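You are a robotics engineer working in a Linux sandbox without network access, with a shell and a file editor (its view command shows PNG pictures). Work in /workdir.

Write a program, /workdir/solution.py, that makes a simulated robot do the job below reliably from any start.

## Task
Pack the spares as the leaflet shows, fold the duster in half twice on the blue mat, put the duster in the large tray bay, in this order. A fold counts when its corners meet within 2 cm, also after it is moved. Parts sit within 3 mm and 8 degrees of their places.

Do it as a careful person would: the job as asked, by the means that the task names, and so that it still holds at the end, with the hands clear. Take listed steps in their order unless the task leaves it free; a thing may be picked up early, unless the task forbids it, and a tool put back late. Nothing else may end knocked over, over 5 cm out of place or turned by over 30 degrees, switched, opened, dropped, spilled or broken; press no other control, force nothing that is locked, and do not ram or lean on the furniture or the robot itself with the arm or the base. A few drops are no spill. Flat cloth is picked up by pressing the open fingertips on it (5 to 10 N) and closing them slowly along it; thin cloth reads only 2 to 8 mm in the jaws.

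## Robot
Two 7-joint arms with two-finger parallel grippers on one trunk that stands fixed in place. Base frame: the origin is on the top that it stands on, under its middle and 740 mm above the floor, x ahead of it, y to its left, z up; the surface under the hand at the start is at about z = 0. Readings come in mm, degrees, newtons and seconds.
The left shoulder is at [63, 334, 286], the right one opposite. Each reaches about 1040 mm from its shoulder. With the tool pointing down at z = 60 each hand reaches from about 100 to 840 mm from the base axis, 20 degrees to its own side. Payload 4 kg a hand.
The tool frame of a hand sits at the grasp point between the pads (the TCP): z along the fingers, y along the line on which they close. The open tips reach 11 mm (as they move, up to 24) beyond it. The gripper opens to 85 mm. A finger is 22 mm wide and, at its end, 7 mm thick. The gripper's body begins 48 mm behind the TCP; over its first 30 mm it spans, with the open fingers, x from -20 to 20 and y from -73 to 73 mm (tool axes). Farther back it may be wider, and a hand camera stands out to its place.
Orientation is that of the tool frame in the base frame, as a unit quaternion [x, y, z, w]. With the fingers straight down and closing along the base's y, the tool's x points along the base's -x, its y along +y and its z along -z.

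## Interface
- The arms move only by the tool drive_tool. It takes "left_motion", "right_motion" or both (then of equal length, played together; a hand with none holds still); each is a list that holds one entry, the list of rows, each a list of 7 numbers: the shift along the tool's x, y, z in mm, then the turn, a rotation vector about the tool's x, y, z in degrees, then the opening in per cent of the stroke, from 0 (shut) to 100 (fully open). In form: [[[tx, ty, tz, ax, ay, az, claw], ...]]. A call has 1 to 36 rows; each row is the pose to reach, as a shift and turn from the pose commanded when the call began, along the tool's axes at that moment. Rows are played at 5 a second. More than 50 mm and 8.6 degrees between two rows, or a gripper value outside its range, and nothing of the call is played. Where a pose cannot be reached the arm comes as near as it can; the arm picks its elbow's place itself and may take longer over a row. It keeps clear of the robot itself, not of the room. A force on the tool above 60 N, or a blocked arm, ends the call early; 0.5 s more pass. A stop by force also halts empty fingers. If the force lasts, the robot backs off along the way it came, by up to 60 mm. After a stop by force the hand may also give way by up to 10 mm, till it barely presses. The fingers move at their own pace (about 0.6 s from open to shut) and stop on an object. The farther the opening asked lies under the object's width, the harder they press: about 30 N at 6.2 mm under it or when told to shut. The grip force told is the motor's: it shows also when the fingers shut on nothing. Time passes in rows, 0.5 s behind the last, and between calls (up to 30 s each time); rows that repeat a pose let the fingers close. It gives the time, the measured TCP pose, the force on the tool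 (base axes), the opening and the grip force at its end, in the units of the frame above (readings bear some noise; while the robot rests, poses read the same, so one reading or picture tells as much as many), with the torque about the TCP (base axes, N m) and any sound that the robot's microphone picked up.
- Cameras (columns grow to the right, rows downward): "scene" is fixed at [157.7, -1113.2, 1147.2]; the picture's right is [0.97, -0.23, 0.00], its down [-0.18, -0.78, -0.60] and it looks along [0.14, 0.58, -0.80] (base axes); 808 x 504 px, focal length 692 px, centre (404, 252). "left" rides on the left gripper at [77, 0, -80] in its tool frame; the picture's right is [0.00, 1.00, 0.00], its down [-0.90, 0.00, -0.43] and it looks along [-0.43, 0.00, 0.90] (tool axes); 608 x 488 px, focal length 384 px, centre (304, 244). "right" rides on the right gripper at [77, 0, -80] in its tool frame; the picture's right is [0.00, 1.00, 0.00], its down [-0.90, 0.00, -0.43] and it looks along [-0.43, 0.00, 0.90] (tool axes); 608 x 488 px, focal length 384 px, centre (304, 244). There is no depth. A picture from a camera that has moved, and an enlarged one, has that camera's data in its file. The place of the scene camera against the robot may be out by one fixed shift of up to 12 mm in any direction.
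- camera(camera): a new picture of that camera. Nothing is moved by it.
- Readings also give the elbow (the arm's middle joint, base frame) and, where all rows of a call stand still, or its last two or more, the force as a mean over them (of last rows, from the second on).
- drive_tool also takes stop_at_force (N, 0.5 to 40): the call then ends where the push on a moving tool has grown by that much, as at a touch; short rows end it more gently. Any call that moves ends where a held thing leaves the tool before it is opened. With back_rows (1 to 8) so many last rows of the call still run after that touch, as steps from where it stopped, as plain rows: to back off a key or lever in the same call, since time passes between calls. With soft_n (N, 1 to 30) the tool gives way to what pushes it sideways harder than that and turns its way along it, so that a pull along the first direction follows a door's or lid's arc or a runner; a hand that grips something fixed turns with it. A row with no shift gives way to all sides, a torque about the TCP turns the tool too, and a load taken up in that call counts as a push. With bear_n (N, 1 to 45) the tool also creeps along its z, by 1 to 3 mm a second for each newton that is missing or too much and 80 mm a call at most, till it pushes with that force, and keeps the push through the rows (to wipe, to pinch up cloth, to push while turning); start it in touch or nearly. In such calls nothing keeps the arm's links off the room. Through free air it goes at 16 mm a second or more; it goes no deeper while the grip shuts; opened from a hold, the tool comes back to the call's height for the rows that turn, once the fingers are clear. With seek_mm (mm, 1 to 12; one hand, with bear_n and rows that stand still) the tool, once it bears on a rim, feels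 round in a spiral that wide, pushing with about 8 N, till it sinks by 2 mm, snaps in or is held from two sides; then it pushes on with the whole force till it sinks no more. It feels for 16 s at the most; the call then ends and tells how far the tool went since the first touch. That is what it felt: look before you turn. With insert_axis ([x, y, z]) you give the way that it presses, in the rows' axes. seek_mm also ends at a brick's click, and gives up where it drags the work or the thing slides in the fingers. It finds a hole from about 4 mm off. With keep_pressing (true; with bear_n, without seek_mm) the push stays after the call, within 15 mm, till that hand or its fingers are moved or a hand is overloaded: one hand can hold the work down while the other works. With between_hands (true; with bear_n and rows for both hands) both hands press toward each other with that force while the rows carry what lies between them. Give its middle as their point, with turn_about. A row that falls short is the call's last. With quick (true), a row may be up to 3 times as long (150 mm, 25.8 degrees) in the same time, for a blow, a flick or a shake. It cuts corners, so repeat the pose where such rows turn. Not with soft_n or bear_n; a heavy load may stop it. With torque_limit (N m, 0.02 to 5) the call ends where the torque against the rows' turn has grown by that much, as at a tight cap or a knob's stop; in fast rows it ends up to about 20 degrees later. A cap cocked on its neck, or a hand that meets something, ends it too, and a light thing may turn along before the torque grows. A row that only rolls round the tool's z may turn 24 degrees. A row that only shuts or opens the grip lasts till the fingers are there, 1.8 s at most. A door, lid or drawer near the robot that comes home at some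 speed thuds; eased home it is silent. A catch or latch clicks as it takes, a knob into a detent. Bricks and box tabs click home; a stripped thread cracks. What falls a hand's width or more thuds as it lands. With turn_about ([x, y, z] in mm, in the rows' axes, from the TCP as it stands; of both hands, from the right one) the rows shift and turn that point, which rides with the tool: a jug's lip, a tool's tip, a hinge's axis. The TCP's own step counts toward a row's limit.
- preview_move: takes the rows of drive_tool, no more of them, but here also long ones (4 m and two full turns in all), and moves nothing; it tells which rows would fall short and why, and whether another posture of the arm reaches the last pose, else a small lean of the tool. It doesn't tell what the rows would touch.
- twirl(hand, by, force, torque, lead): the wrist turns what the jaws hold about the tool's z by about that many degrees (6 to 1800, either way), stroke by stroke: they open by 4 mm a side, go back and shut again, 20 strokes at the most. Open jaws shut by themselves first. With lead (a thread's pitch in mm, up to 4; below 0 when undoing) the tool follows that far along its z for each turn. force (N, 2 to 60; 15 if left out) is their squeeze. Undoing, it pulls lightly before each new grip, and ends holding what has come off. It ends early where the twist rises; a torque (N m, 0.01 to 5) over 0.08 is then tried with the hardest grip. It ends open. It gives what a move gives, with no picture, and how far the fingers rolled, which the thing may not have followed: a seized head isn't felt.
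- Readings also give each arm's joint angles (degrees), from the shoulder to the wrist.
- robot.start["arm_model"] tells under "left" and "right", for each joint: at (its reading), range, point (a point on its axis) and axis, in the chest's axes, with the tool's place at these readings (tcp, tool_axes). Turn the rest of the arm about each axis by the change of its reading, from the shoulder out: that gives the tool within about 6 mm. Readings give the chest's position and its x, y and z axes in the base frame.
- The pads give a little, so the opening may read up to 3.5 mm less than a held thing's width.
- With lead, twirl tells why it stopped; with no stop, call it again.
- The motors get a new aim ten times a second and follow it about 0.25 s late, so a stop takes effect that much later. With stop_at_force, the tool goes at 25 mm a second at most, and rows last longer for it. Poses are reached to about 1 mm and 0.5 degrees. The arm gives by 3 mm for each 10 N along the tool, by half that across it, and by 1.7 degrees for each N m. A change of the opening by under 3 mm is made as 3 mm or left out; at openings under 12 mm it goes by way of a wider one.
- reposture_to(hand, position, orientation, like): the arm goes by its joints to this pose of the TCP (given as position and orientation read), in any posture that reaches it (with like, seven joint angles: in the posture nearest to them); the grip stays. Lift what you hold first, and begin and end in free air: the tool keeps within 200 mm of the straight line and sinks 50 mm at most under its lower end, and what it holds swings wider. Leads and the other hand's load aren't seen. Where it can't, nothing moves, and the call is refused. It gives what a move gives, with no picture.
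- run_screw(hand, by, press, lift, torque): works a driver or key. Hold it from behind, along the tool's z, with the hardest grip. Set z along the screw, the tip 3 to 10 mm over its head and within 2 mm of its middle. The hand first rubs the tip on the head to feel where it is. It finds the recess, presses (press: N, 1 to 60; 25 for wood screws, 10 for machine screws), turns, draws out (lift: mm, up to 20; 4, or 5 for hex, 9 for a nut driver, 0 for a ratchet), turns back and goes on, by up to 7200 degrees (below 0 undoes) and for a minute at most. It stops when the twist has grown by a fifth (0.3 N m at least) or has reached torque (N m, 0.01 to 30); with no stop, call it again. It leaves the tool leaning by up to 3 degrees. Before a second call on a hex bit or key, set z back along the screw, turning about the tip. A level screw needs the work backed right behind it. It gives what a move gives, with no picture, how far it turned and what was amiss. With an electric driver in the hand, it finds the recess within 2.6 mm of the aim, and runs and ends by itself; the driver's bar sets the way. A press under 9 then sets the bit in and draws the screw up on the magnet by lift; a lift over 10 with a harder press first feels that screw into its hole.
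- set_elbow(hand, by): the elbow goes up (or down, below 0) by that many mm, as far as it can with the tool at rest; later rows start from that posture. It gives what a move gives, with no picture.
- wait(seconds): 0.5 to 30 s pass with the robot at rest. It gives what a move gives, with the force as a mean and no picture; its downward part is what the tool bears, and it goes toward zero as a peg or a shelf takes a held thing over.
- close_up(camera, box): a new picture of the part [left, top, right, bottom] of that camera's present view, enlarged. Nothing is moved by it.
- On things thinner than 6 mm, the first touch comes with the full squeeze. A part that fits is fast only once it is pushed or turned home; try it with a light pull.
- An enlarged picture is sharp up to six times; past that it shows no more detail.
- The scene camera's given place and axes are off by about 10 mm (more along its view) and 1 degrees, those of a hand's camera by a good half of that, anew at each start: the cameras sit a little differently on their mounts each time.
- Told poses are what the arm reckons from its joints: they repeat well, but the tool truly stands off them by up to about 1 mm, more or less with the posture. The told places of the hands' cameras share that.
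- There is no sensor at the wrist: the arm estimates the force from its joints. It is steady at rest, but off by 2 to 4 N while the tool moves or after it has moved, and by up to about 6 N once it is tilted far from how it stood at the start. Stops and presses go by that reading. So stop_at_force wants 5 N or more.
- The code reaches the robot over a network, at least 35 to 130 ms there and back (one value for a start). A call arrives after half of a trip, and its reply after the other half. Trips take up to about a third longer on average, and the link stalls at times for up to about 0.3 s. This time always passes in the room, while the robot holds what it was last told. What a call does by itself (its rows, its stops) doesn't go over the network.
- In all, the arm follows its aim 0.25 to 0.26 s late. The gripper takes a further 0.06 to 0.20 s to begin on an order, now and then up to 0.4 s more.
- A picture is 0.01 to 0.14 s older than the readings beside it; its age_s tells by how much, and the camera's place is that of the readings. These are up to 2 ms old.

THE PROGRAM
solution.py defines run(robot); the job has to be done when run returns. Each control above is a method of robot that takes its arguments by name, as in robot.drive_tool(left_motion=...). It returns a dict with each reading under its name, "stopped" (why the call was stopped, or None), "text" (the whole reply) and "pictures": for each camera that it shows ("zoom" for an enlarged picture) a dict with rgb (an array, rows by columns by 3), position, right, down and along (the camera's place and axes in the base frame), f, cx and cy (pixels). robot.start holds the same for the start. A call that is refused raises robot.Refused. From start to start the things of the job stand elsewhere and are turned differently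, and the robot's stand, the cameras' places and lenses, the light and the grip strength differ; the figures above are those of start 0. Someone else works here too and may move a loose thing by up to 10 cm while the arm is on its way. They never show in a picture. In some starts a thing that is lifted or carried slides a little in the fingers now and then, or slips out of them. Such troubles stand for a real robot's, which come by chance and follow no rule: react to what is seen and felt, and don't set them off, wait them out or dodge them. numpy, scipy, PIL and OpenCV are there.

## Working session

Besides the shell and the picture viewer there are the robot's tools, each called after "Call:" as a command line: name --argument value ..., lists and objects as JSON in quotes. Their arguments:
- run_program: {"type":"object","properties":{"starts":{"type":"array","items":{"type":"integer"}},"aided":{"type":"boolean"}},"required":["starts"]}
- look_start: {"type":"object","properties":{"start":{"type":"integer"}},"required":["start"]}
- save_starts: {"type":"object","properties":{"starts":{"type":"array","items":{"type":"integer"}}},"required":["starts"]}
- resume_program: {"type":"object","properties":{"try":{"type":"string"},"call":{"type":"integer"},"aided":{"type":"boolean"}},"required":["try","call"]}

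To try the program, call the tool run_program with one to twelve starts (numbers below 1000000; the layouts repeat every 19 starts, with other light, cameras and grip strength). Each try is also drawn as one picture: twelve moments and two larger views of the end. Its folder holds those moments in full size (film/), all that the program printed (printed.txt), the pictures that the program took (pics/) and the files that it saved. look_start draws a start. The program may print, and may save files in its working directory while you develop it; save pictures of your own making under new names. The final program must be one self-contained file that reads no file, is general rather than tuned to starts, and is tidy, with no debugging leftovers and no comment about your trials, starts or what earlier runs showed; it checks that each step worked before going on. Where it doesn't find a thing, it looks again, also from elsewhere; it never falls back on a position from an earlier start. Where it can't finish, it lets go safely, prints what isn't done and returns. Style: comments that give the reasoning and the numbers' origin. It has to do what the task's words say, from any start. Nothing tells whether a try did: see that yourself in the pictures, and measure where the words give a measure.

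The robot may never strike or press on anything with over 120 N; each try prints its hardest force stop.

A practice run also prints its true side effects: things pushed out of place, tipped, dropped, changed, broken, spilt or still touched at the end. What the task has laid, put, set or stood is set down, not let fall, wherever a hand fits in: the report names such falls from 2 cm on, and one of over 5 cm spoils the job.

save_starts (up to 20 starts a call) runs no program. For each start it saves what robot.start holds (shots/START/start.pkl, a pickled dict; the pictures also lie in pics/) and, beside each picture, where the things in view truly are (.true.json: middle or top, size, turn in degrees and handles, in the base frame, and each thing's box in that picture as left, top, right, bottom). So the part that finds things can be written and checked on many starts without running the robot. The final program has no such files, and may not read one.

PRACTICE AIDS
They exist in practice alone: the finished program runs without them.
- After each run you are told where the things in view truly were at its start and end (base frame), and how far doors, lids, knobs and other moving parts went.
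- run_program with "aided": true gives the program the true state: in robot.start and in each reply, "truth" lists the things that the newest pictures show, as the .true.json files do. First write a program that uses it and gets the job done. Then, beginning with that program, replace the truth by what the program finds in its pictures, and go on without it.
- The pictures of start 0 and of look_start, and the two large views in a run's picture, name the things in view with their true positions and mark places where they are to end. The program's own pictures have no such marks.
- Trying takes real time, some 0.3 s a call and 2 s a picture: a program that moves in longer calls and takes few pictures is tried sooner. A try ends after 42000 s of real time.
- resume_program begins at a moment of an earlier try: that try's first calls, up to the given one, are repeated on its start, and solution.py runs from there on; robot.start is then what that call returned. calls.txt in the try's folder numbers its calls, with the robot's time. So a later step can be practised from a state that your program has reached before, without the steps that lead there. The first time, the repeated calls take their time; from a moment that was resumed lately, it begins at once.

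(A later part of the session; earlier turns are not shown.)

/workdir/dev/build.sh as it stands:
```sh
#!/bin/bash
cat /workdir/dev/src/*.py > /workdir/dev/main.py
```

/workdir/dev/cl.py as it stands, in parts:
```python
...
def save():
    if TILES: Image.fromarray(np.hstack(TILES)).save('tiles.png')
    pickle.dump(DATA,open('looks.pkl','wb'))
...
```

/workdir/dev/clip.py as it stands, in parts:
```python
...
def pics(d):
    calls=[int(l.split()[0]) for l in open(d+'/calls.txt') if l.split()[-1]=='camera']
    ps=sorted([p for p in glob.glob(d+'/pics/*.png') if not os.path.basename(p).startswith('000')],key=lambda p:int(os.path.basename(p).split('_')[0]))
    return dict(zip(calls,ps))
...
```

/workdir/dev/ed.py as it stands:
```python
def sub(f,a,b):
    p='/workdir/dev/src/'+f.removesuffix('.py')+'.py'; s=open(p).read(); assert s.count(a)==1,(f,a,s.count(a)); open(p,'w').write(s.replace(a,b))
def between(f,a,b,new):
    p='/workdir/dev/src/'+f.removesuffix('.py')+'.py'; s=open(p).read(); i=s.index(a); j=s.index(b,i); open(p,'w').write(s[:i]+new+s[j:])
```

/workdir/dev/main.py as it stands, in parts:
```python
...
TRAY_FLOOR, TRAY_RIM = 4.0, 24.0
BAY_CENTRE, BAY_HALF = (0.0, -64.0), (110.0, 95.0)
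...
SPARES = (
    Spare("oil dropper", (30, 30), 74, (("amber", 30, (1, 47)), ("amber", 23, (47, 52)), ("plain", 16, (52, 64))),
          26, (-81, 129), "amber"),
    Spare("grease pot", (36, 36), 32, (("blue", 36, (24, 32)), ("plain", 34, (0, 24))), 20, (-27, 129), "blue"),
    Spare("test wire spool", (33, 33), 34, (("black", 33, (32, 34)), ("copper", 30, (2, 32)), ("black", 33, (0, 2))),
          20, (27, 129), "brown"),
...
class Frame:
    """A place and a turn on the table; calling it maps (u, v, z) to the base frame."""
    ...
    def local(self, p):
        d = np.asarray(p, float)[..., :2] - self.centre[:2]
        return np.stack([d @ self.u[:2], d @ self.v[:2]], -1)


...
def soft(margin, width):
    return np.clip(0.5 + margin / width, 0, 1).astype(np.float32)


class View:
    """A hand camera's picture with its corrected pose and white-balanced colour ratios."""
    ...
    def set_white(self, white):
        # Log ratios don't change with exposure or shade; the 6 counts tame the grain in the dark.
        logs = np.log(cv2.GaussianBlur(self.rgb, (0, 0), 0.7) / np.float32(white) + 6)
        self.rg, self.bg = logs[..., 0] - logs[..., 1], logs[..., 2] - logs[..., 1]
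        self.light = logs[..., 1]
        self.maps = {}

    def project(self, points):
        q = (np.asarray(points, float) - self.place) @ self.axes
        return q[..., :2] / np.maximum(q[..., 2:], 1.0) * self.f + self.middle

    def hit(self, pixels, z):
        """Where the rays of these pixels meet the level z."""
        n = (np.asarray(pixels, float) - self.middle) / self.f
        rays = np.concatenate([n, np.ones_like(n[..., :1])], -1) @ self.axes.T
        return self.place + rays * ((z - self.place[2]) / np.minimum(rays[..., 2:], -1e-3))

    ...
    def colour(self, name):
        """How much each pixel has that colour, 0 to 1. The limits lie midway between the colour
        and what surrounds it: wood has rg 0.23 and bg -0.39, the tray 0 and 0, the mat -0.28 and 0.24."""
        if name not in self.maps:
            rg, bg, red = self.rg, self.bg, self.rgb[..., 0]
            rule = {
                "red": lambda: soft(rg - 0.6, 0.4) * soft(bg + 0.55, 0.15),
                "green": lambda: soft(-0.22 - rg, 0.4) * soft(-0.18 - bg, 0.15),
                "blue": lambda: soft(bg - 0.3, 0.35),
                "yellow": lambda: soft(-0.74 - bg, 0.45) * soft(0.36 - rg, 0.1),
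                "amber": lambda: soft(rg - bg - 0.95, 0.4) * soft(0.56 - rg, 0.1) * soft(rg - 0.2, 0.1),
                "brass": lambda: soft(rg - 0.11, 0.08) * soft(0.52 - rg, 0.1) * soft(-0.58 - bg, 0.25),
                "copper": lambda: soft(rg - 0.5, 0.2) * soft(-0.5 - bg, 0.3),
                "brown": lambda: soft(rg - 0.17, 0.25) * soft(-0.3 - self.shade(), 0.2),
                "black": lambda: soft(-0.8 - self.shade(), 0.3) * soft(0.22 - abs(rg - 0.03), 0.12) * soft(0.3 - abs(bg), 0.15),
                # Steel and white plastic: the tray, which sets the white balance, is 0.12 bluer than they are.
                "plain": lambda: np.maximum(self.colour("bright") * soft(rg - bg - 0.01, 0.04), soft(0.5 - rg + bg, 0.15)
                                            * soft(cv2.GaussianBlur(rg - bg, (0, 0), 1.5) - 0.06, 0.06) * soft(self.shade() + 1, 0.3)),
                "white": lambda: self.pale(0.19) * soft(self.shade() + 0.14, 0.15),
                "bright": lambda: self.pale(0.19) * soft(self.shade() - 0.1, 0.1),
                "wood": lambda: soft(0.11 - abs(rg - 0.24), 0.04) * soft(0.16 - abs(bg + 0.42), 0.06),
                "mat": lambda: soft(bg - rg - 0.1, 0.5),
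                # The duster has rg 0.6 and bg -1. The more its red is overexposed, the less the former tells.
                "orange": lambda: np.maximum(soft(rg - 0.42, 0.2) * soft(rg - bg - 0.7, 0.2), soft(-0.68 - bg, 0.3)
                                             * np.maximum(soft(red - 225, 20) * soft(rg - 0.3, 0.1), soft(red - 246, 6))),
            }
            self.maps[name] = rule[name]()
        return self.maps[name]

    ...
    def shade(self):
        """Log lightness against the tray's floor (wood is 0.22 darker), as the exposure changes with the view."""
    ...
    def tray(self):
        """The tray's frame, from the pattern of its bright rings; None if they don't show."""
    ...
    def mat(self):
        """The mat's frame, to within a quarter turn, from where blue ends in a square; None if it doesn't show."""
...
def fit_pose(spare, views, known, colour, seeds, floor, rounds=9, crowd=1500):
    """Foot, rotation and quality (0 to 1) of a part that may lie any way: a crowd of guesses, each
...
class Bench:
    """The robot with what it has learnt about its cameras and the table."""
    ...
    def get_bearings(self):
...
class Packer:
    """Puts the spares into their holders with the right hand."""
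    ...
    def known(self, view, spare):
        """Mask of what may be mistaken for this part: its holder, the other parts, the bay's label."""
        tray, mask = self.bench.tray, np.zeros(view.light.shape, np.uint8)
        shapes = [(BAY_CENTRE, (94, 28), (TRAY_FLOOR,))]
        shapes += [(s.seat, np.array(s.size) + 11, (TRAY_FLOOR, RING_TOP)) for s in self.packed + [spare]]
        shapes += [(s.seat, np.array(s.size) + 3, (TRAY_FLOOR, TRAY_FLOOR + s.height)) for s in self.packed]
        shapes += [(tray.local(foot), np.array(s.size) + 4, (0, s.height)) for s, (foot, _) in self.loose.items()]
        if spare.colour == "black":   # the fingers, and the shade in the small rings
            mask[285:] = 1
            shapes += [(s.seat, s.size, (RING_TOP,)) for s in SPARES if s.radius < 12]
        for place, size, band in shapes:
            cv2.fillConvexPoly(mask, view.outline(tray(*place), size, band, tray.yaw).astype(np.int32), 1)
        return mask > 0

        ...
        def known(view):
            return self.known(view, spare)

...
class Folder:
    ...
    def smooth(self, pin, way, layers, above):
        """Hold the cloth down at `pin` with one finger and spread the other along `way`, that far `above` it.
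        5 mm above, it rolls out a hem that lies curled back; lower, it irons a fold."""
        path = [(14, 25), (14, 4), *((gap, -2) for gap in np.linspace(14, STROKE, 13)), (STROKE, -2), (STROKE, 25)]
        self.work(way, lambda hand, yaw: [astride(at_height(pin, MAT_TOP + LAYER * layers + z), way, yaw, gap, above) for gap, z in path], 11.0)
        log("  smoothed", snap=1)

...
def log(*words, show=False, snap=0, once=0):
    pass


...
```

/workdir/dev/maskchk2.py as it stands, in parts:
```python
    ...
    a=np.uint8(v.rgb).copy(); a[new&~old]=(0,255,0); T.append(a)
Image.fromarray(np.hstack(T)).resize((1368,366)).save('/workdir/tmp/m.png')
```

View /workdir/runs/203_start140/film.png

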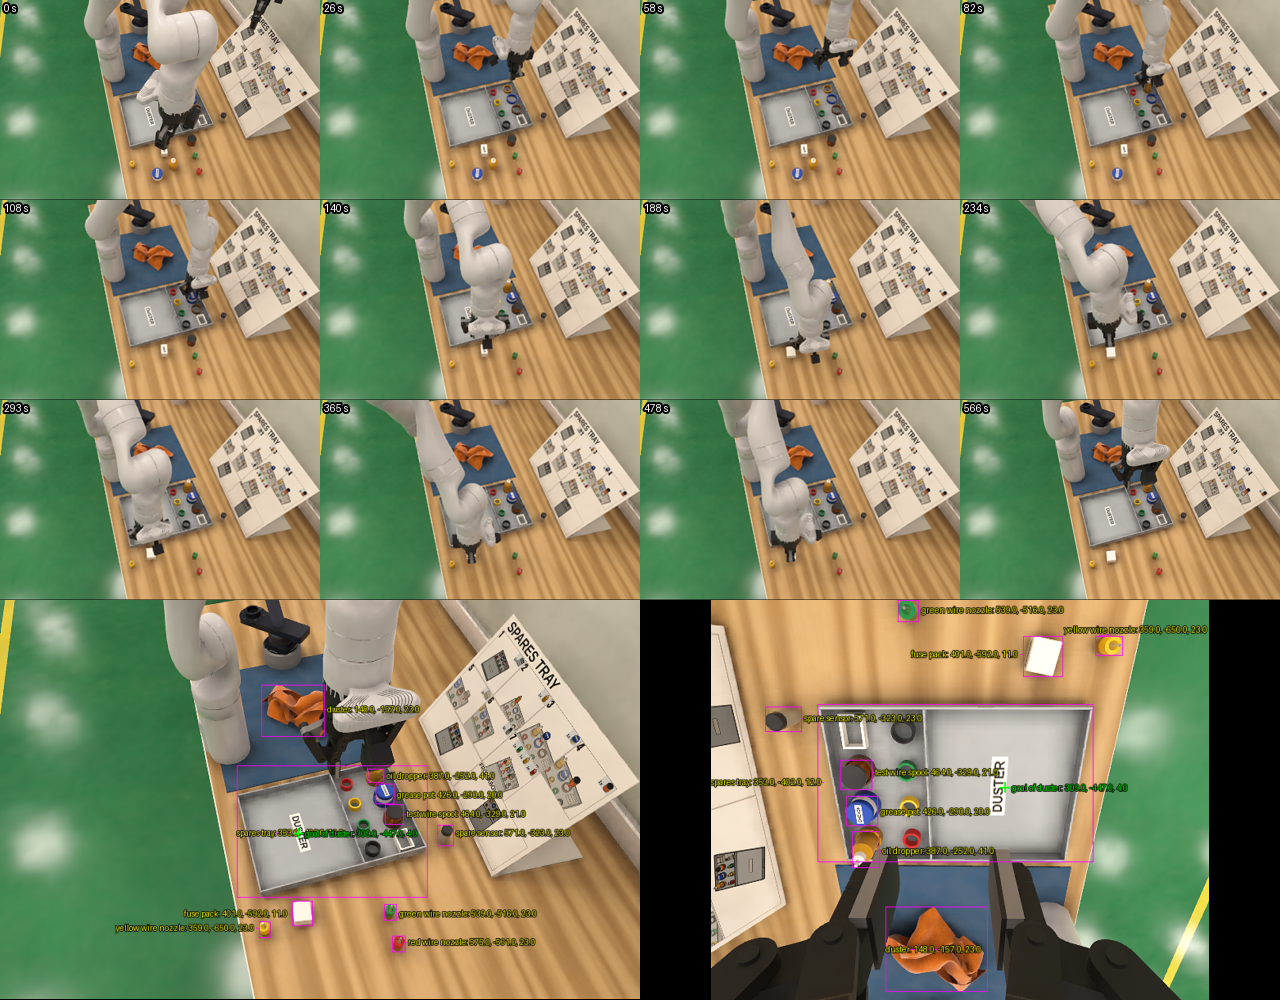

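```bash
cd /workdir && cat > dev/rp.py <<'E'
import sys,os; sys.path.insert(0,'/workdir/dev'); os.chdir('/tmp')
import numpy as np,pickle,json
from PIL import Image
import main as S
from clip import pics
from scipy.spatial.transform import Rotation as R
np.set_printoptions(precision=1,suppress=True,linewidth=170)
S.log=lambda *w,**k: print(*[round(float(x),2) if isinstance(x,(float,np.floating)) else x for x in w])
st=pickle.load(open('/workdir/shots/0/start.pkl','rb'))
def load(p):
    pic=json.load(open(p[:-4]+'.json')); pic['rgb']=np.array(Image.open(p).convert('RGB')); return pic
class Rb:
    class Refused(Exception): pass
    def __init__(s,ps): s.start={k:v for k,v in st.items() if k!='truth'}; s.n=dict(s.start); s.ps=ps
    def drive_tool(s,**k):
        for h in S.HANDS:
            if h+'_motion' in k:
                r=np.array(k[h+'_motion'][0])[-1]
                q=R.from_quat(s.n[h+'_orientation']); s.n[h+'_position']=list(np.array(s.n[h+'_position'])+q.apply(r[:3])); s.n[h+'_orientation']=list((q*R.from_rotvec(r[3:6],degrees=True)).as_quat())
                s.n[h+'_gripper_width']=max(r[6]*.85,3); s.n[h+'_grip_force']=30
        s.n['stopped']=None
        return dict(s.n)
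    def reposture_to(s,**k): raise s.Refused()
    def preview_move(s,**k): return dict(text='ok')
    def camera(s,camera):
        p=s.ps.pop(0); assert camera in p,(camera,p)
        return dict(pictures={camera:load(p)})
def bench(d):
    m=pics(d); b=S.Bench(Rb(list(m.values())))
    if os.path.exists(d+'/bench.pkl'):
        B=pickle.load(open(d+'/bench.pkl','rb')); b.mat=S.Frame(*B['mat']); b.tray=S.Frame(*B['tray']); b.white=B['white']; b.mount=B['mount']
    else:
        b.get_bearings(); pickle.dump(dict(mount=b.mount,white=b.white,tray=(b.tray.centre,b.tray.yaw),mat=(b.mat.centre,b.mat.yaw)),open(d+'/bench.pkl','wb'))
    return b,m
def at(b,m,c): b.robot.ps=[p for k,p in m.items() if k>=c]
if __name__=='__main__':
    d='/workdir/runs/'+sys.argv[1]; b,m=bench(d)
    if len(sys.argv)>2:
        print(sys.argv[1],end=': ')
        for c,p in list(m.items())[-int(sys.argv[2]):]:
            j=json.load(open(p[:-4]+'.json')); q=np.array(j['position']); print(f"{c}@{b.tray.local(q)[0]:.0f},{b.tray.local(q)[1]:.0f},{q[2]:.0f}",end=' ')
        print()
E
bash dev/build.sh; export OMP_NUM_THREADS=1; for s in 131 132 133 134 137 138 141 142; do python3 dev/rp.py 203_start$s > /dev/null & done; for s in 135 136 139 140; do python3 dev/rp.py 203_start$s 64 > /tmp/o$s & done; wait; cat /tmp/o13[569] /tmp/o140; sed -n 60,80p dev/src/a_head.py
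```

```text
calibrated right [-2.3  6.7  9.7  0.1 -0.4 -0.2] 23 0.16 [ 390.6 -438.4    0. ] -44.36
calibrated left [ -0.8   8.5 -18.3  -0.2  -0.2  -0.3] 234 0.1 [ 160.6 -201.2    0. ] -44.96
203_start135: 72@48,130,244 74@102,131,245 76@244,31,245 78@243,32,181 85@89,1,187 94@103,128,244 96@157,129,243 98@144,-89,244 100@142,-91,178 105@144,-0,185 114@158,129,244 116@157,129,244 118@155,125,244 120@156,63,244 122@244,93,244 124@244,94,180 130@142,-4,189 139@155,61,244 141@100,61,245 143@350,-72,245 145@349,-73,180 152@85,-4,187 161@100,62,244 163@45,61,246 165@265,-150,245 167@263,-150,180 176@46,62,244 178@47,63,245 180@42,-21,339 182@42,26,265 184@125,-74,236 186@45,-175,266 188@103,-77,245 190@104,-77,245 192@105,-78,183 201@46,63,245 203@46,62,245 205@88,-79,338 207@242,20,396 209@54,25,266 211@137,-74,236 213@56,-176,266 215@104,-76,244 217@106,-78,244 219@106,-78,183 229@45,64,244 231@45,63,245 233@87,-76,338 235@44,22,266 237@127,-76,237 239@47,-177,266 241@102,-78,246 253@45,62,245 255@46,63,245 257@87,-78,338 259@43,21,266 261@127,-79,236 263@46,-180,266 265@242,20,395 267@52,-4,395 269@255,-108,395 271@186,63,395 273@384,3,395 275@-8,87,395 
calibrated right [ 4.4  0.5  4.6  0.6 -0.1  0.3] 23 0.17 [ 388.9 -436.2    0. ] -45.0
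calibrated left [ 0.4  0.9 -9.   0.1 -0.1 -0.6] 248 0.13 [ 157.2 -202.2    0. ] -44.96
203_start136: 232@171,15,267 234@253,-82,237 236@172,-183,267 238@249,-81,244 249@152,126,245 251@154,124,245 253@233,-82,339 255@192,18,266 257@275,-83,237 259@194,-182,266 261@266,-47,266 263@349,-149,237 265@267,-249,267 267@31,-19,266 269@114,-119,237 271@32,-221,267 273@242,14,396 275@192,105,267 277@275,6,237 279@193,-94,267 281@382,92,267 283@453,6,242 285@384,-109,266 287@54,-4,396 289@173,23,266 291@255,-76,236 293@173,-176,266 295@224,-49,266 297@305,-150,237 299@224,-249,266 301@219,167,266 303@297,69,237 305@216,-32,266 307@252,-113,395 309@205,95,266 311@286,-4,236 313@206,-104,265 315@244,158,266 317@325,62,236 319@244,-41,266 321@137,-86,266 323@220,-185,235 325@140,-284,264 327@185,59,395 329@350,99,266 331@432,-0,236 333@352,-100,264 335@181,198,265 337@265,96,235 339@183,-4,265 341@381,-3,396 343@275,-95,267 345@358,-194,236 347@277,-294,266 349@201,43,265 351@283,-57,236 353@201,-156,266 355@-8,85,395 357@164,113,267 359@246,13,236 361@166,-88,264 363@164,175,265 365@246,74,235 367@165,-27,265 
calibrated right [-4.3 -1.1  6.2 -0.   0.6  0. ] 23 0.24 [ 391.3 -436.9    0. ] -45.01
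calibrated left [ -1.    1.9 -12.1  -0.4  -0.5  -0. ] 248 0.15 [ 159.6 -199.4    0. ] -45.1
203_start139: 168@197,125,235 170@116,23,266 172@107,161,265 174@190,64,236 176@110,-38,265 178@165,66,244 180@165,67,244 182@165,67,183 189@151,8,190 192@165,74,244 201@165,67,245 203@165,67,245 205@77,10,410 207@163,57,244 209@164,57,244 211@149,63,339 213@127,145,266 215@204,40,236 217@116,-56,266 219@166,58,245 221@166,58,245 223@168,59,184 228@145,-8,190 235@164,56,245 237@110,59,244 239@219,99,244 241@219,99,180 248@94,-6,187 258@111,60,245 260@111,60,244 262@118,63,244 264@64,65,244 266@256,-146,246 268@258,-148,181 276@64,65,244 278@63,65,244 280@135,-75,338 282@105,7,266 284@182,-96,236 286@94,-192,266 300@65,65,245 302@65,64,245 304@66,-118,338 306@34,-18,266 308@109,-121,236 310@22,-216,265 318@65,65,244 320@65,65,244 322@67,-104,338 324@32,-14,265 326@108,-119,235 328@23,-215,265 341@65,65,245 343@65,65,245 345@70,-37,339 347@30,85,266 349@108,-19,236 351@22,-113,266 353@257,9,395 355@68,-0,396 357@261,-119,395 359@205,57,396 361@397,-17,395 363@11,92,396 
calibrated right [ 6.6 -2.7 -0.2 -0.4 -0.  -0.5] 23 0.2 [ 355.1 -402.3    0. ] -44.85
calibrated left [ 5.1 -2.9  1.6  0.4 -0.3 -0.8] 221 0.14 [ 122.6 -163.7    0. ] -45.03
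203_start140: 216@268,-99,237 218@189,-200,266 220@243,-97,244 225@156,132,244 227@156,131,244 229@226,-97,339 231@184,0,265 233@268,-98,236 235@188,-200,266 237@240,-100,245 249@157,132,244 251@158,132,244 253@225,-99,337 255@185,-0,266 257@268,-97,237 259@188,-199,266 261@243,-99,245 274@157,132,243 276@157,131,244 278@227,-97,338 280@27,-182,258 282@95,-279,237 284@16,-380,268 286@185,5,267 288@267,-89,236 290@187,-191,266 292@247,-99,244 305@157,131,244 307@157,131,244 309@231,-101,339 311@30,-186,258 313@100,-282,237 315@20,-384,267 317@191,-4,266 319@275,-100,237 321@194,-202,266 323@249,-104,245 328@157,131,245 330@157,131,245 332@233,-100,339 334@29,-189,258 336@97,-286,237 338@18,-386,267 340@193,-1,266 342@276,-100,236 344@196,-202,266 346@250,-101,245 359@160,132,242 361@157,132,245 363@234,-101,339 365@34,-181,259 367@106,-279,237 369@26,-380,267 371@195,4,268 373@279,-94,240 375@198,-196,266 377@250,-103,243 390@158,131,245 392@158,131,245 394@235,-101,338 396@190,-1,266 398@273,-100,236 400@193,-201,266 402@249,-101,245 


def nozzle(colour, u):
    return Spare(colour + " nozzle", (18, 18), 46, ((colour, 18, (13, 31)), ("brass", 18, (0, 13))), 19, (u, 65), colour)


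# In the order of the leaflet's steps 2 to 7, each with the holder that the leaflet shows.
SPARES = (
    Spare("oil dropper", (30, 30), 74, (("amber", 30, (1, 47)), ("amber", 23, (47, 52)), ("plain", 16, (52, 64))),
          26, (-81, 129), "amber"),
    Spare("grease pot", (36, 36), 32, (("blue", 36, (24, 32)), ("plain", 34, (0, 24))), 20, (-27, 129), "blue"),
    Spare("test wire spool", (33, 33), 34, (("black", 33, (32, 34)), ("copper", 30, (2, 32)), ("black", 33, (0, 2))),
          20, (27, 129), "brown"),
    Spare("fuse pack", (36, 22), 32, (("plain", 36, (0, 32)),), 19, (81, 129), "bright"),
    Spare("spare sensor", (22, 22), 46, (("black", 22, (36, 46)), ("plain", 21, (0, 36))), 22, (81, 65), "black"),
    nozzle("green", 27), nozzle("yellow", -27), nozzle("red", -81),
)
RINGED = tuple(s for s in SPARES if s.holder in ("amber", "blue", "green", "yellow", "red"))   # these mark the tray


class Trouble(Exception):
```

```bash
cd /workdir && cat > dev/mo.py <<'E'
import sys; sys.path.insert(0,'/workdir/dev')
from clip import *
T=[]
for a in sys.argv[2:]:
    s,cs=a.split(':'); m=pics('/workdir/runs/'+sys.argv[1]+'_start'+s)
    for c in cs.split(','):
        im=np.array(Image.open(m[int(c)]).convert('RGB'))[40:340,154:454].copy(); cv2.putText(im,f'{s}:{c}',(2,14),0,.5,(255,0,255),2); T.append(im)
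while len(T)%5: T.append(T[0]*0)
Image.fromarray(np.vstack([np.hstack(T[i:i+5]) for i in range(0,len(T),5)])).save('/workdir/tmp/m.png')
E
python3 dev/mo.py 203 135:180,192,219,241,259 139:280,304,322,345,349 136:238,253,257,269,287 140:220,233,237,323,402; python3 dev/rp.py 203_start136 150 | cut -c500-1700;  python3 dev/rp.py 203_start140 140 | cut -c450-1500
```

```text
0 111@154,124,245 113@154,124,245 115@259,-81,338 117@293,17,266 119@377,-83,236 121@295,-185,265 123@253,18,266 125@335,-84,236 127@253,-184,266 129@180,18,266 131@262,-81,236 133@181,-181,266 135@243,15,395 137@258,-47,266 139@340,-146,235 141@258,-247,266 143@222,24,265 145@303,-74,236 147@222,-174,266 149@278,-80,244 151@277,-80,244 165@154,125,244 167@154,125,245 169@58,-119,338 171@-101,162,266 173@-19,63,237 175@-88,-30,258 177@156,-98,267 179@238,-197,236 181@158,-297,265 183@115,-190,245 193@153,125,245 195@154,124,245 197@99,-190,339 199@-91,-285,257 201@-21,-376,236 203@-103,-476,266 205@20,-22,265 207@102,-123,236 209@21,-223,266 211@77,-121,246 213@77,-121,246 215@-2,-198,245 217@154,124,246 219@153,125,245 221@56,-122,338 223@150,-99,266 225@187,-140,256 230@152,-296,267 232@171,15,267 234@253,-82,237 236@172,-183,267 238@249,-81,244 249@152,126,245 251@154,124,245 253@233,-82,339 255@192,18,266 257@275,-83,237 259@194,-182,266 261@266,-47,266 263@349,-149,237 265@267,-249,267 267@31,-19,266 269@114,-119,237 271@32,-221,267 273@242,14,396 275@192,105,267 277@275,6,237 279@193,-94,267 281@382,92,267 283@453,6,242 285@384,-109,266 287@54,-4,396 289@173,23,266 291@255,-76
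,-69,244 102@235,-67,179 111@157,132,244 113@157,130,244 115@165,-19,338 117@-20,-89,249 119@40,-196,236 121@-35,-301,262 123@-72,213,264 125@11,209,235 127@-70,107,265 129@168,77,266 131@251,-22,236 133@173,-123,266 135@236,-33,245 147@157,131,245 149@157,131,245 151@219,-32,339 153@32,-99,260 155@106,-200,235 157@26,-301,265 159@176,11,267 161@259,-86,236 163@178,-188,266 165@235,-101,245 177@158,133,244 179@158,133,244 181@221,-96,339 183@146,9,265 185@230,-90,236 187@151,-193,266 189@236,-97,244 202@156,131,244 204@156,131,244 206@219,-96,338 208@18,-185,255 210@85,-283,236 212@6,-383,266 214@184,-1,265 216@268,-99,237 218@189,-200,266 220@243,-97,244 225@156,132,244 227@156,131,244 229@226,-97,339 231@184,0,265 233@268,-98,236 235@188,-200,266 237@240,-100,245 249@157,132,244 251@158,132,244 253@225,-99,337 255@185,-0,266 257@268,-97,237 259@188,-199,266 261@243,-99,245 274@157,132,243 276@157,131,244 278@227,-97,338 280@27,-182,258 282@95,-279,237 284@16,-380,268 286@185,5,267 288@267,-89,236 290@187,-191,266 292@247,-99,244 305@
```

View /workdir/tmp/m.png

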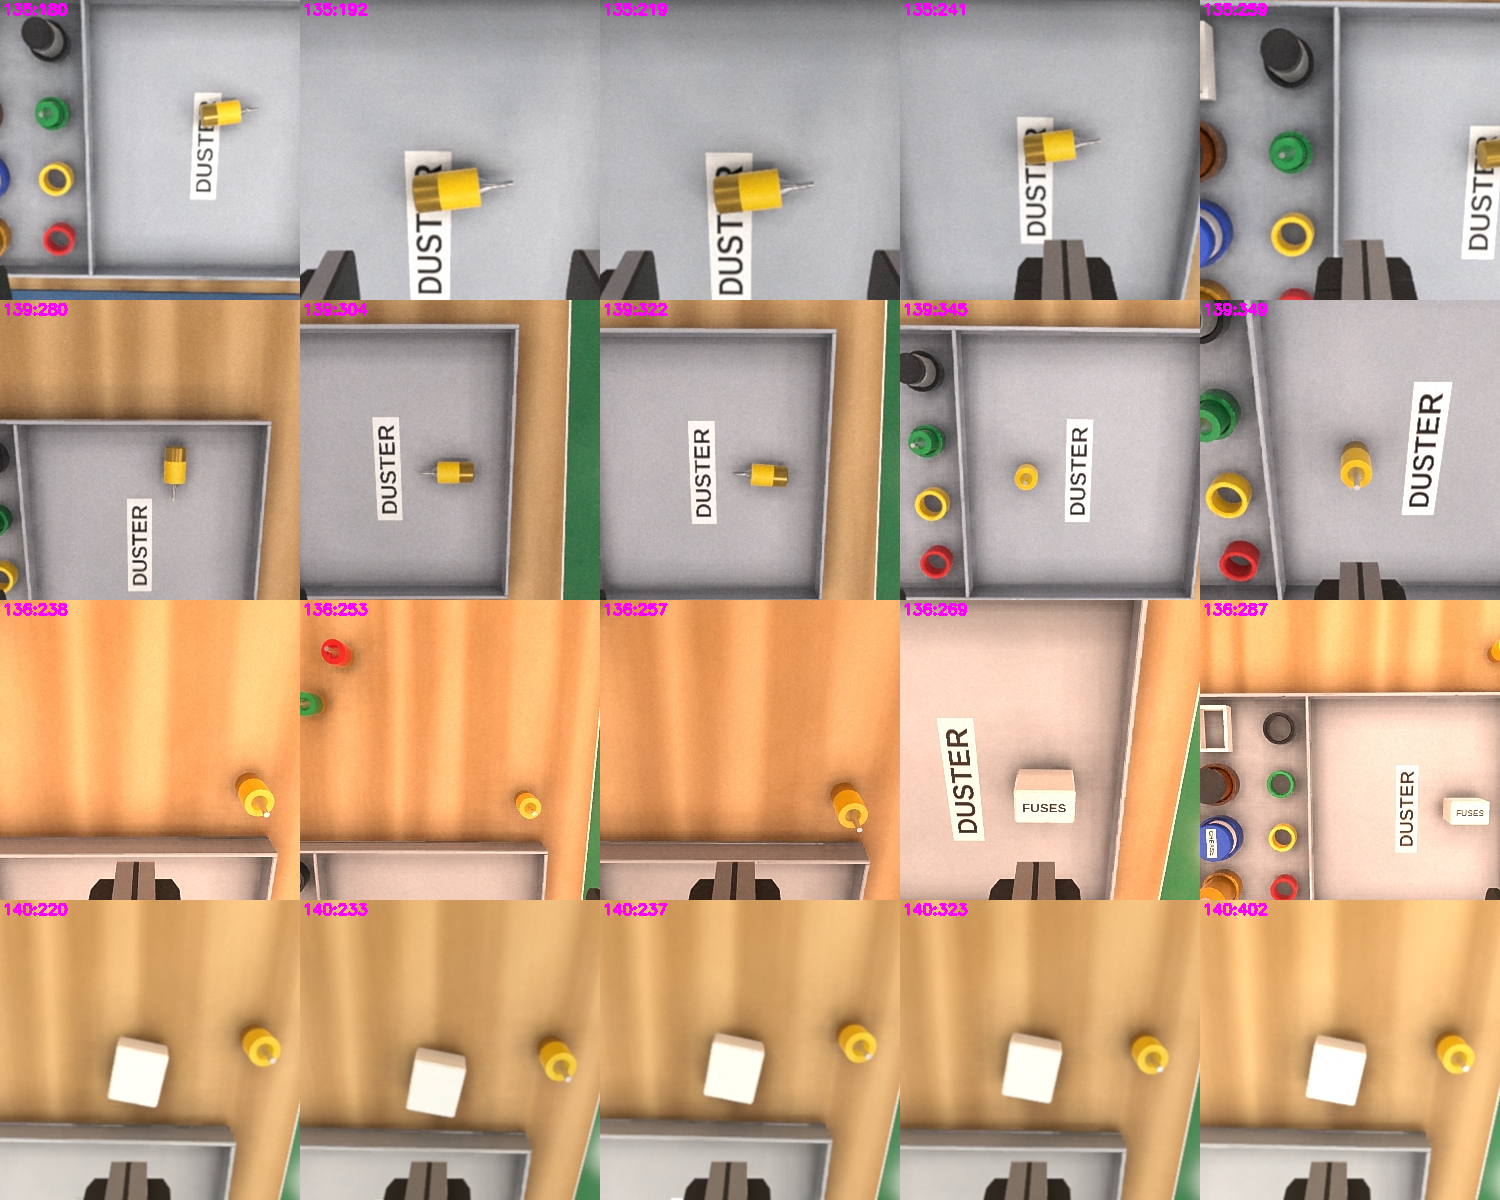

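```bash
cd /workdir && cat > dev/fp.py <<'E'
from rp import *
import cv2
from multiprocessing import Pool
SP={s.name.split()[0]:s for s in S.SPARES}
# start, first call of the triple, part, true middle (or None), tray
CASES=[(135,259,'yellow',(351,-514,13),(384.5,-439.5,-45)),(135,182,'yellow',(351,-514,13),(384.5,-439.5,-45)),(135,209,'yellow',(351,-514,13),(384.5,-439.5,-45)),
(139,347,'yellow',(386,-455,27),(398,-443,-48)),(139,282,'yellow',None,(398,-443,-48)),(139,306,'yellow',None,(398,-443,-48)),(139,324,'yellow',None,(398,-443,-48)),
(136,267,'fuse',(302,-521,20),(383,-439,-45)),(136,205,'fuse',(302,-521,20),(383,-439,-45)),(136,232,'fuse',None,(383,-439,-45)),(136,143,'fuse',None,(383,-439,-45)),(136,177,'fuse',None,(383,-439,-45)),
(140,396,'fuse',(401,-592,11),(354,-402,-45)),(140,231,'fuse',None,(354,-402,-45)),(140,317,'fuse',None,(354,-402,-45)),(140,159,'fuse',None,(354,-402,-45)),(140,129,'fuse',None,(354,-402,-45))]
def f(c):
    s,c0,n,true,tr=c; b,m=bench(f'/workdir/runs/203_start{s}'); b.tray=S.Frame(tr[:2],tr[2]); sp=SP[n]
    P=S.Packer(b); P.packed=list(S.SPARES[:S.SPARES.index(sp)])
    vs=[S.View(load(m[c0+k]),b.mount['right'],b.white['right']) for k in (0,2,4)]
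    place=vs[1].hit(vs[1].middle,20)+25*b.tray.u; rng=np.random.default_rng(1); seeds=place+rng.uniform(-12,12,(500,3))
    fl=4*np.all(abs(b.tray.local(place))<S.TRAY_HALF)
    foot,turn,q=S.fit_pose(sp,vs,lambda v:P.known(v,sp),sp.colour,seeds,fl)
    body=foot+turn.apply(sp.skin); mid=foot+turn.apply(sp.height/2*S.UP); A=np.array([b.tray.u,b.tray.v,S.UP]).T
    txt=f'{s}:{c0} {n} q {q:.2f} mid {mid} true {true} axis {turn.apply(S.UP)@A} y {turn.apply([0,1,0])@A} low {body[:,2].min():.1f}'
    v=vs[1]; x,y=np.round(v.project(place)).astype(int)
    im=np.uint8(v.rgb).copy(); mp=np.uint8(255*np.dstack([v.colour(sp.bands[0][0]),v.colour(sp.bands[-1][0]),P.known(v,sp)*.4]))
    cv2.polylines(im,[cv2.convexHull(np.int32(v.project(body)))],True,(255,0,0),1)
    T=np.vstack([np.pad(a,((70,70),(70,70),(0,0)))[y:y+140,x:x+140] for a in (im,mp)]).copy(); cv2.putText(T,f'{s}:{c0}',(2,12),0,.4,(255,0,255),1)
    return txt,T
if __name__=='__main__':
    with Pool(8) as p: r=p.map(f,CASES)
    T=[x[1] for x in r]; [print(x[0]) for x in r]
    while len(T)%9: T.append(T[0]*0)
    Image.fromarray(np.vstack([np.hstack(T[i:i+9]) for i in range(0,len(T),9)])).save('/workdir/tmp/m.png')
E
cd dev; time OMP_NUM_THREADS=1 python3 fp.py; nproc
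```

```text
135:259 yellow q 0.32 mid [ 353.8 -512.8   27.3] true (351, -514, 13) axis [0.1 0.  1. ] y [-0.9  0.4  0. ] low 4.0
135:182 yellow q 0.32 mid [ 353.9 -511.7   27.3] true (351, -514, 13) axis [0. 0. 1.] y [-0.9  0.3  0. ] low 4.1
135:209 yellow q 0.29 mid [ 354.9 -511.2   26.9] true (351, -514, 13) axis [0. 0. 1.] y [-0.6 -0.8  0. ] low 3.9
139:347 yellow q 0.21 mid [ 385.1 -454.5   11.8] true (386, -455, 27) axis [-0. -0. -1.] y [ 0.7 -0.7  0. ] low 3.4
139:282 yellow q 0.73 mid [ 377.8 -554.2   13.3] true None axis [-1.  0. -0.] y [ 0.   1.  -0.1] low 4.0
139:306 yellow q 0.87 mid [ 316.  -518.8   14. ] true None axis [0. 1. 0.] y [-0.8  0.  -0.6] low 4.1
139:324 yellow q 0.69 mid [ 315.  -520.7   12.8] true None axis [-0.  0. -1.] y [-0. -1. -0.] low 4.4
136:267 fuse q 0.31 mid [ 302.9 -522.    20.7] true (302, -521, 20) axis [-0.1 -0.  -1. ] y [ 1.  -0.1 -0.1] low 4.0
136:205 fuse q 0.35 mid [ 303.7 -521.9   20. ] true (302, -521, 20) axis [-0.  0. -1.] y [ 1.  -0.2 -0. ] low 3.8
136:232 fuse q 0.41 mid [ 453.6 -619.1   16.1] true None axis [-0. -0. -1.] y [ 0.1  1.  -0. ] low 0.1
136:143 fuse q 0.44 mid [ 472.4 -635.8   16.4] true None axis [ 0. -0. -1.] y [ 0.2  1.  -0. ] low 0.3
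136:177 fuse q 0.34 mid [ 360.5 -691.2   16.4] true None axis [-0. -0.  1.] y [-0.1  1.   0. ] low 0.2
140:396 fuse q 0.42 mid [ 403.1 -594.6   16.1] true (401, -592, 11) axis [-0. -0. -1.] y [ 1.  -0.2 -0. ] low 0.0
140:231 fuse q 0.44 mid [ 400.  -589.2   16. ] true None axis [ 0. -0. -1.] y [ 1.  -0.2  0. ] low -0.0
140:317 fuse q 0.43 mid [ 404.2 -596.7   15.7] true None axis [-0. -0. -1.] y [ 1.  -0.2 -0. ] low -0.3
140:159 fuse q 0.46 mid [ 396.6 -584.6   15.8] true None axis [ 0. -0. -1.] y [ 1.  -0.2  0. ] low -0.2
140:129 fuse q 0.42 mid [ 452.3 -540.8   16. ] true None axis [ 0. -0. -1.] y [ 1.  -0.2  0. ] low -0.2
2
real	0m11.295s
user	0m16.425s
sys	0m3.754s
```

View /workdir/tmp/m.png

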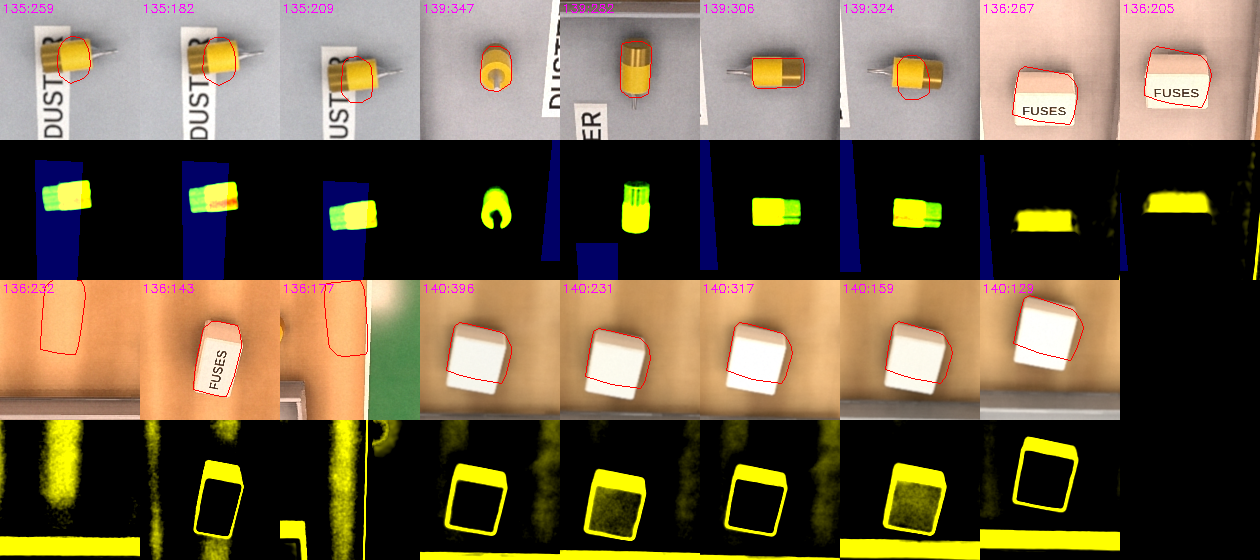

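```bash
cd /workdir && cp dev/main.py /tmp/old_main.py && python3 - <<'E'
import sys; sys.path.insert(0,'dev')
from ed import *
sub('b_see','''        logs = np.log(cv2.GaussianBlur(self.rgb, (0, 0), 0.7) / np.float32(white) + 6)
        self.rg, self.bg = logs[..., 0] - logs[..., 1], logs[..., 2] - logs[..., 1]
''','''        smooth = cv2.GaussianBlur(self.rgb, (0, 0), 0.7)
        logs = np.log(smooth / np.float32(white) + 6)
        rg, bg = logs[..., 0] - logs[..., 1], logs[..., 2] - logs[..., 1]
        # Overexposed red is restored on pale things: wood, tray and white plastic all have rg near -0.6 bg.
        burnt = (smooth[..., 0] > 246) & (bg > -0.55)
        self.bg = np.where(burnt, np.minimum(bg, 0), bg)
        self.rg = np.where(burnt, np.maximum(rg, -0.6 * self.bg), rg)
''')
sub('b_see','''            rg, bg, red = self.rg, self.bg, self.rgb[..., 0]
''','''            rg, bg, red, green = self.rg, self.bg, self.rgb[..., 0], self.rgb[..., 1]
''')
sub('b_see','''                "brass": lambda: soft(rg - 0.11, 0.08) * soft(0.52 - rg, 0.1) * soft(-0.58 - bg, 0.25),
''','''                # Brass has nearly the hue of yellow plastic, but is darker.
                "brass": lambda: soft(rg - 0.11, 0.08) * soft(0.52 - rg, 0.1) * soft(-0.58 - bg, 0.25)
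                * (1 - self.colour("yellow") * soft(self.shade() + 0.12, 0.2)),
''')
sub('b_see','''                # Steel and white plastic: the tray, which sets the white balance, is 0.12 bluer than they are.
                "plain": lambda: np.maximum(self.colour("bright") * soft(rg - bg - 0.01, 0.04), soft(0.5 - rg + bg, 0.15)
                                            * soft(cv2.GaussianBlur(rg - bg, (0, 0), 1.5) - 0.06, 0.06) * soft(self.shade() + 1, 0.3)),
''','''                # Steel and white plastic: the tray, which sets the white balance, is 0.12 bluer, unless they are burnt out.
                "plain": lambda: np.maximum(self.colour("bright") * np.maximum(soft(rg - bg - 0.01, 0.04), soft(green - 238, 10)),
                                            soft(0.5 - rg + bg, 0.15) * soft(cv2.GaussianBlur(rg - bg, (0, 0), 1.5) - 0.06, 0.06)
                                            * soft(self.shade() + 1, 0.3)),
''')
sub('e_pack','''        shapes = [(BAY_CENTRE, (94, 28), (TRAY_FLOOR,))]
''','''        shapes = [(BAY_CENTRE, (94, 28), (TRAY_FLOOR,))] if np.isin(spare.colours, ("plain", "black")).mean() > 0.3 else []
''')
sub('e_pack','''its holder, the other parts, the bay's label."""''','''its holder, the other parts, the bay's black and white label."""')
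E
bash dev/build.sh; cd dev; python3 -c "
import main as S,numpy as np
print([(s.name,round(np.isin(s.colours,('plain','black')).mean(),2)) for s in S.SPARES])"; sed -i 's/Pool(8)/Pool(2)/' fp.py; OMP_NUM_THREADS=1 python3 fp.py
```

```text
[('oil dropper', np.float64(0.11)), ('grease pot', np.float64(0.61)), ('test wire spool', np.float64(0.44)), ('fuse pack', np.float64(1.0)), ('spare sensor', np.float64(1.0)), ('green nozzle', np.float64(0.0)), ('yellow nozzle', np.float64(0.0)), ('red nozzle', np.float64(0.0))]
135:259 yellow q 0.32 mid [ 353.8 -512.8   27.3] true (351, -514, 13) axis [0.1 0.  1. ] y [-0.9  0.4  0. ] low 4.0
135:182 yellow q 0.32 mid [ 353.9 -511.7   27.3] true (351, -514, 13) axis [0. 0. 1.] y [-0.9  0.3  0. ] low 4.1
135:209 yellow q 0.29 mid [ 354.9 -511.2   26.9] true (351, -514, 13) axis [0. 0. 1.] y [-0.6 -0.8  0. ] low 3.9
139:347 yellow q 0.21 mid [ 385.1 -454.5   11.8] true (386, -455, 27) axis [-0. -0. -1.] y [ 0.7 -0.7  0. ] low 3.4
139:282 yellow q 0.73 mid [ 377.8 -554.2   13.3] true None axis [-1.  0. -0.] y [ 0.   1.  -0.1] low 4.0
139:306 yellow q 0.87 mid [ 316.  -518.8   14. ] true None axis [0. 1. 0.] y [-0.8  0.  -0.6] low 4.1
139:324 yellow q 0.69 mid [ 315.  -520.7   12.8] true None axis [-0.  0. -1.] y [-0. -1. -0.] low 4.4
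136:267 fuse q 0.31 mid [ 302.9 -522.    20.7] true (302, -521, 20) axis [-0.1 -0.  -1. ] y [ 1.  -0.1 -0.1] low 4.0
136:205 fuse q 0.35 mid [ 303.7 -521.9   20. ] true (302, -521, 20) axis [-0.  0. -1.] y [ 1.  -0.2 -0. ] low 3.8
136:232 fuse q 0.41 mid [ 453.6 -619.1   16.1] true None axis [-0. -0. -1.] y [ 0.1  1.  -0. ] low 0.1
136:143 fuse q 0.44 mid [ 472.4 -635.8   16.4] true None axis [ 0. -0. -1.] y [ 0.2  1.  -0. ] low 0.3
136:177 fuse q 0.34 mid [ 360.5 -691.2   16.4] true None axis [-0. -0.  1.] y [-0.1  1.   0. ] low 0.2
140:396 fuse q 0.42 mid [ 403.1 -594.6   16.1] true (401, -592, 11) axis [-0. -0. -1.] y [ 1.  -0.2 -0. ] low 0.0
140:231 fuse q 0.44 mid [ 400.  -589.2   16. ] true None axis [ 0. -0. -1.] y [ 1.  -0.2  0. ] low -0.0
140:317 fuse q 0.43 mid [ 404.2 -596.7   15.7] true None axis [-0. -0. -1.] y [ 1.  -0.2 -0. ] low -0.3
140:159 fuse q 0.46 mid [ 396.6 -584.6   15.8] true None axis [ 0. -0. -1.] y [ 1.  -0.2  0. ] low -0.2
140:129 fuse q 0.42 mid [ 452.3 -540.8   16. ] true None axis [ 0. -0. -1.] y [ 1.  -0.2  0. ] low -0.2  File "<stdin>", line 32
    sub('e_pack','''its holder, the other parts, the bay's label."""''','''its holder, the other parts, the bay's black and white label."""')
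                                                                        ^
SyntaxError: unterminated triple-quoted string literal (detected at line 32)
```

View /workdir/tmp/m.png

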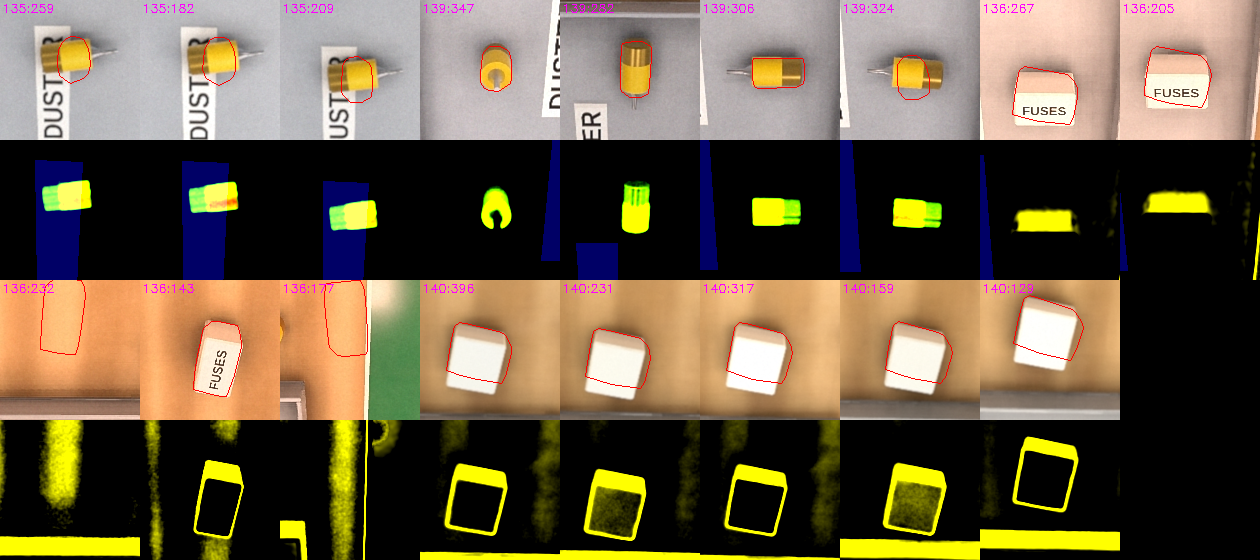

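```bash
cd /workdir && python3 - <<'E'
import sys; sys.path.insert(0,'dev')
from ed import *
sub('b_see','''        logs = np.log(cv2.GaussianBlur(self.rgb, (0, 0), 0.7) / np.float32(white) + 6)
        self.rg, self.bg = logs[..., 0] - logs[..., 1], logs[..., 2] - logs[..., 1]
''','''        smooth = cv2.GaussianBlur(self.rgb, (0, 0), 0.7)
        logs = np.log(smooth / np.float32(white) + 6)
        rg, bg = logs[..., 0] - logs[..., 1], logs[..., 2] - logs[..., 1]
        # Overexposed red is restored on pale things: wood, tray and white plastic all have rg near -0.6 bg.
        burnt = (smooth[..., 0] > 246) & (bg > -0.55)
        self.bg = np.where(burnt, np.minimum(bg, 0), bg)
        self.rg = np.where(burnt, np.maximum(rg, -0.6 * self.bg), rg)
''')
sub('b_see','''            rg, bg, red = self.rg, self.bg, self.rgb[..., 0]
''','''            rg, bg, red, green = self.rg, self.bg, self.rgb[..., 0], self.rgb[..., 1]
''')
sub('b_see','''                "brass": lambda: soft(rg - 0.11, 0.08) * soft(0.52 - rg, 0.1) * soft(-0.58 - bg, 0.25),
''','''                # Brass has nearly the hue of yellow plastic, but is darker.
                "brass": lambda: soft(rg - 0.11, 0.08) * soft(0.52 - rg, 0.1) * soft(-0.58 - bg, 0.25)
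                * (1 - self.colour("yellow") * soft(self.shade() + 0.12, 0.2)),
''')
sub('b_see','''                # Steel and white plastic: the tray, which sets the white balance, is 0.12 bluer than they are.
                "plain": lambda: np.maximum(self.colour("bright") * soft(rg - bg - 0.01, 0.04), soft(0.5 - rg + bg, 0.15)
                                            * soft(cv2.GaussianBlur(rg - bg, (0, 0), 1.5) - 0.06, 0.06) * soft(self.shade() + 1, 0.3)),
''','''                # Steel and white plastic: the tray, which sets the white balance, is 0.12 bluer, unless they are burnt out.
                "plain": lambda: np.maximum(self.colour("bright") * np.maximum(soft(rg - bg - 0.01, 0.04), soft(green - 238, 10)),
                                            soft(0.5 - rg + bg, 0.15) * soft(cv2.GaussianBlur(rg - bg, (0, 0), 1.5) - 0.06, 0.06)
                                            * soft(self.shade() + 1, 0.3)),
''')
sub('e_pack','''        shapes = [(BAY_CENTRE, (94, 28), (TRAY_FLOOR,))]
''','''        shapes = [(BAY_CENTRE, (94, 28), (TRAY_FLOOR,))] if np.isin(spare.colours, ("plain", "black")).mean() > 0.3 else []
''')
sub('e_pack',"the other parts, the bay's label.","the other parts, the bay's black and white label.")
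E
bash dev/build.sh; cd dev; OMP_NUM_THREADS=1 python3 fp.py
```

```text
135:259 yellow q 0.84 mid [ 352.1 -513.    13.6] true (351, -514, 13) axis [ 0.2 -1.   0. ] y [-1.  -0.2 -0.2] low 3.6
135:182 yellow q 0.85 mid [ 352.8 -513.2   13.1] true (351, -514, 13) axis [ 0.2 -1.   0. ] y [-0.9 -0.2 -0.4] low 3.7
135:209 yellow q 0.84 mid [ 352.2 -513.3   13.6] true (351, -514, 13) axis [ 0.2 -1.   0. ] y [-0.9 -0.2 -0.2] low 3.7
139:347 yellow q 0.62 mid [ 386.8 -454.7   27.5] true (386, -455, 27) axis [0.1 0.  1. ] y [-0.9  0.5  0.1] low 4.1
139:282 yellow q 0.90 mid [ 379.9 -556.8   14.9] true None axis [-1.  -0.   0.1] y [-0.1  0.9 -0.4] low 4.1
139:306 yellow q 0.82 mid [ 317.  -518.9   13.7] true None axis [0.1 1.  0. ] y [ 0.8 -0.1  0.5] low 4.2
139:324 yellow q 0.85 mid [ 318.2 -519.8   15.8] true None axis [0.1 1.  0.1] y [-0.9  0.1 -0.3] low 4.1
136:267 fuse q 0.82 mid [ 301.6 -518.4   20.1] true (302, -521, 20) axis [0. 0. 1.] y [ 1.  -0.2 -0. ] low 3.9
136:205 fuse q 0.79 mid [ 302.2 -518.6   19.8] true (302, -521, 20) axis [ 0. -0. -1.] y [ 1. -0.  0.] low 3.8
136:232 fuse q 0.27 mid [ 415.1 -580.3   17.8] true None axis [ 0.1 -0.   1. ] y [ 0.3  1.  -0. ] low 0.3
136:143 fuse q 0.73 mid [ 471.8 -635.4   16.1] true None axis [ 0. -0. -1.] y [ 0.2  1.  -0. ] low 0.1
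136:177 fuse q 0.30 mid [ 355.9 -709.    16.6] true None axis [ 0. -0. -1.] y [ 0.1 -1.   0. ] low 0.6
140:396 fuse q 0.99 mid [ 400.  -587.3   11.8] true (401, -592, 11) axis [0.2 1.  0. ] y [-0.  0.  1.] low 0.1
140:231 fuse q 0.99 mid [ 396.7 -581.8   11.8] true None axis [0.2 1.  0. ] y [-0. -0.  1.] low 0.0
140:317 fuse q 0.99 mid [ 401.2 -589.1   12. ] true None axis [0.2 1.  0. ] y [-0.1 -0.   1. ] low -0.0
140:159 fuse q 0.99 mid [ 393.7 -577.5   12.1] true None axis [0.2 1.  0. ] y [-0.1  0.   1. ] low 0.0
140:129 fuse q 0.80 mid [ 449.4 -533.7   12.2] true None axis [ 0.1  1.  -0. ] y [-0.1  0.   1. ] low 0.2
```

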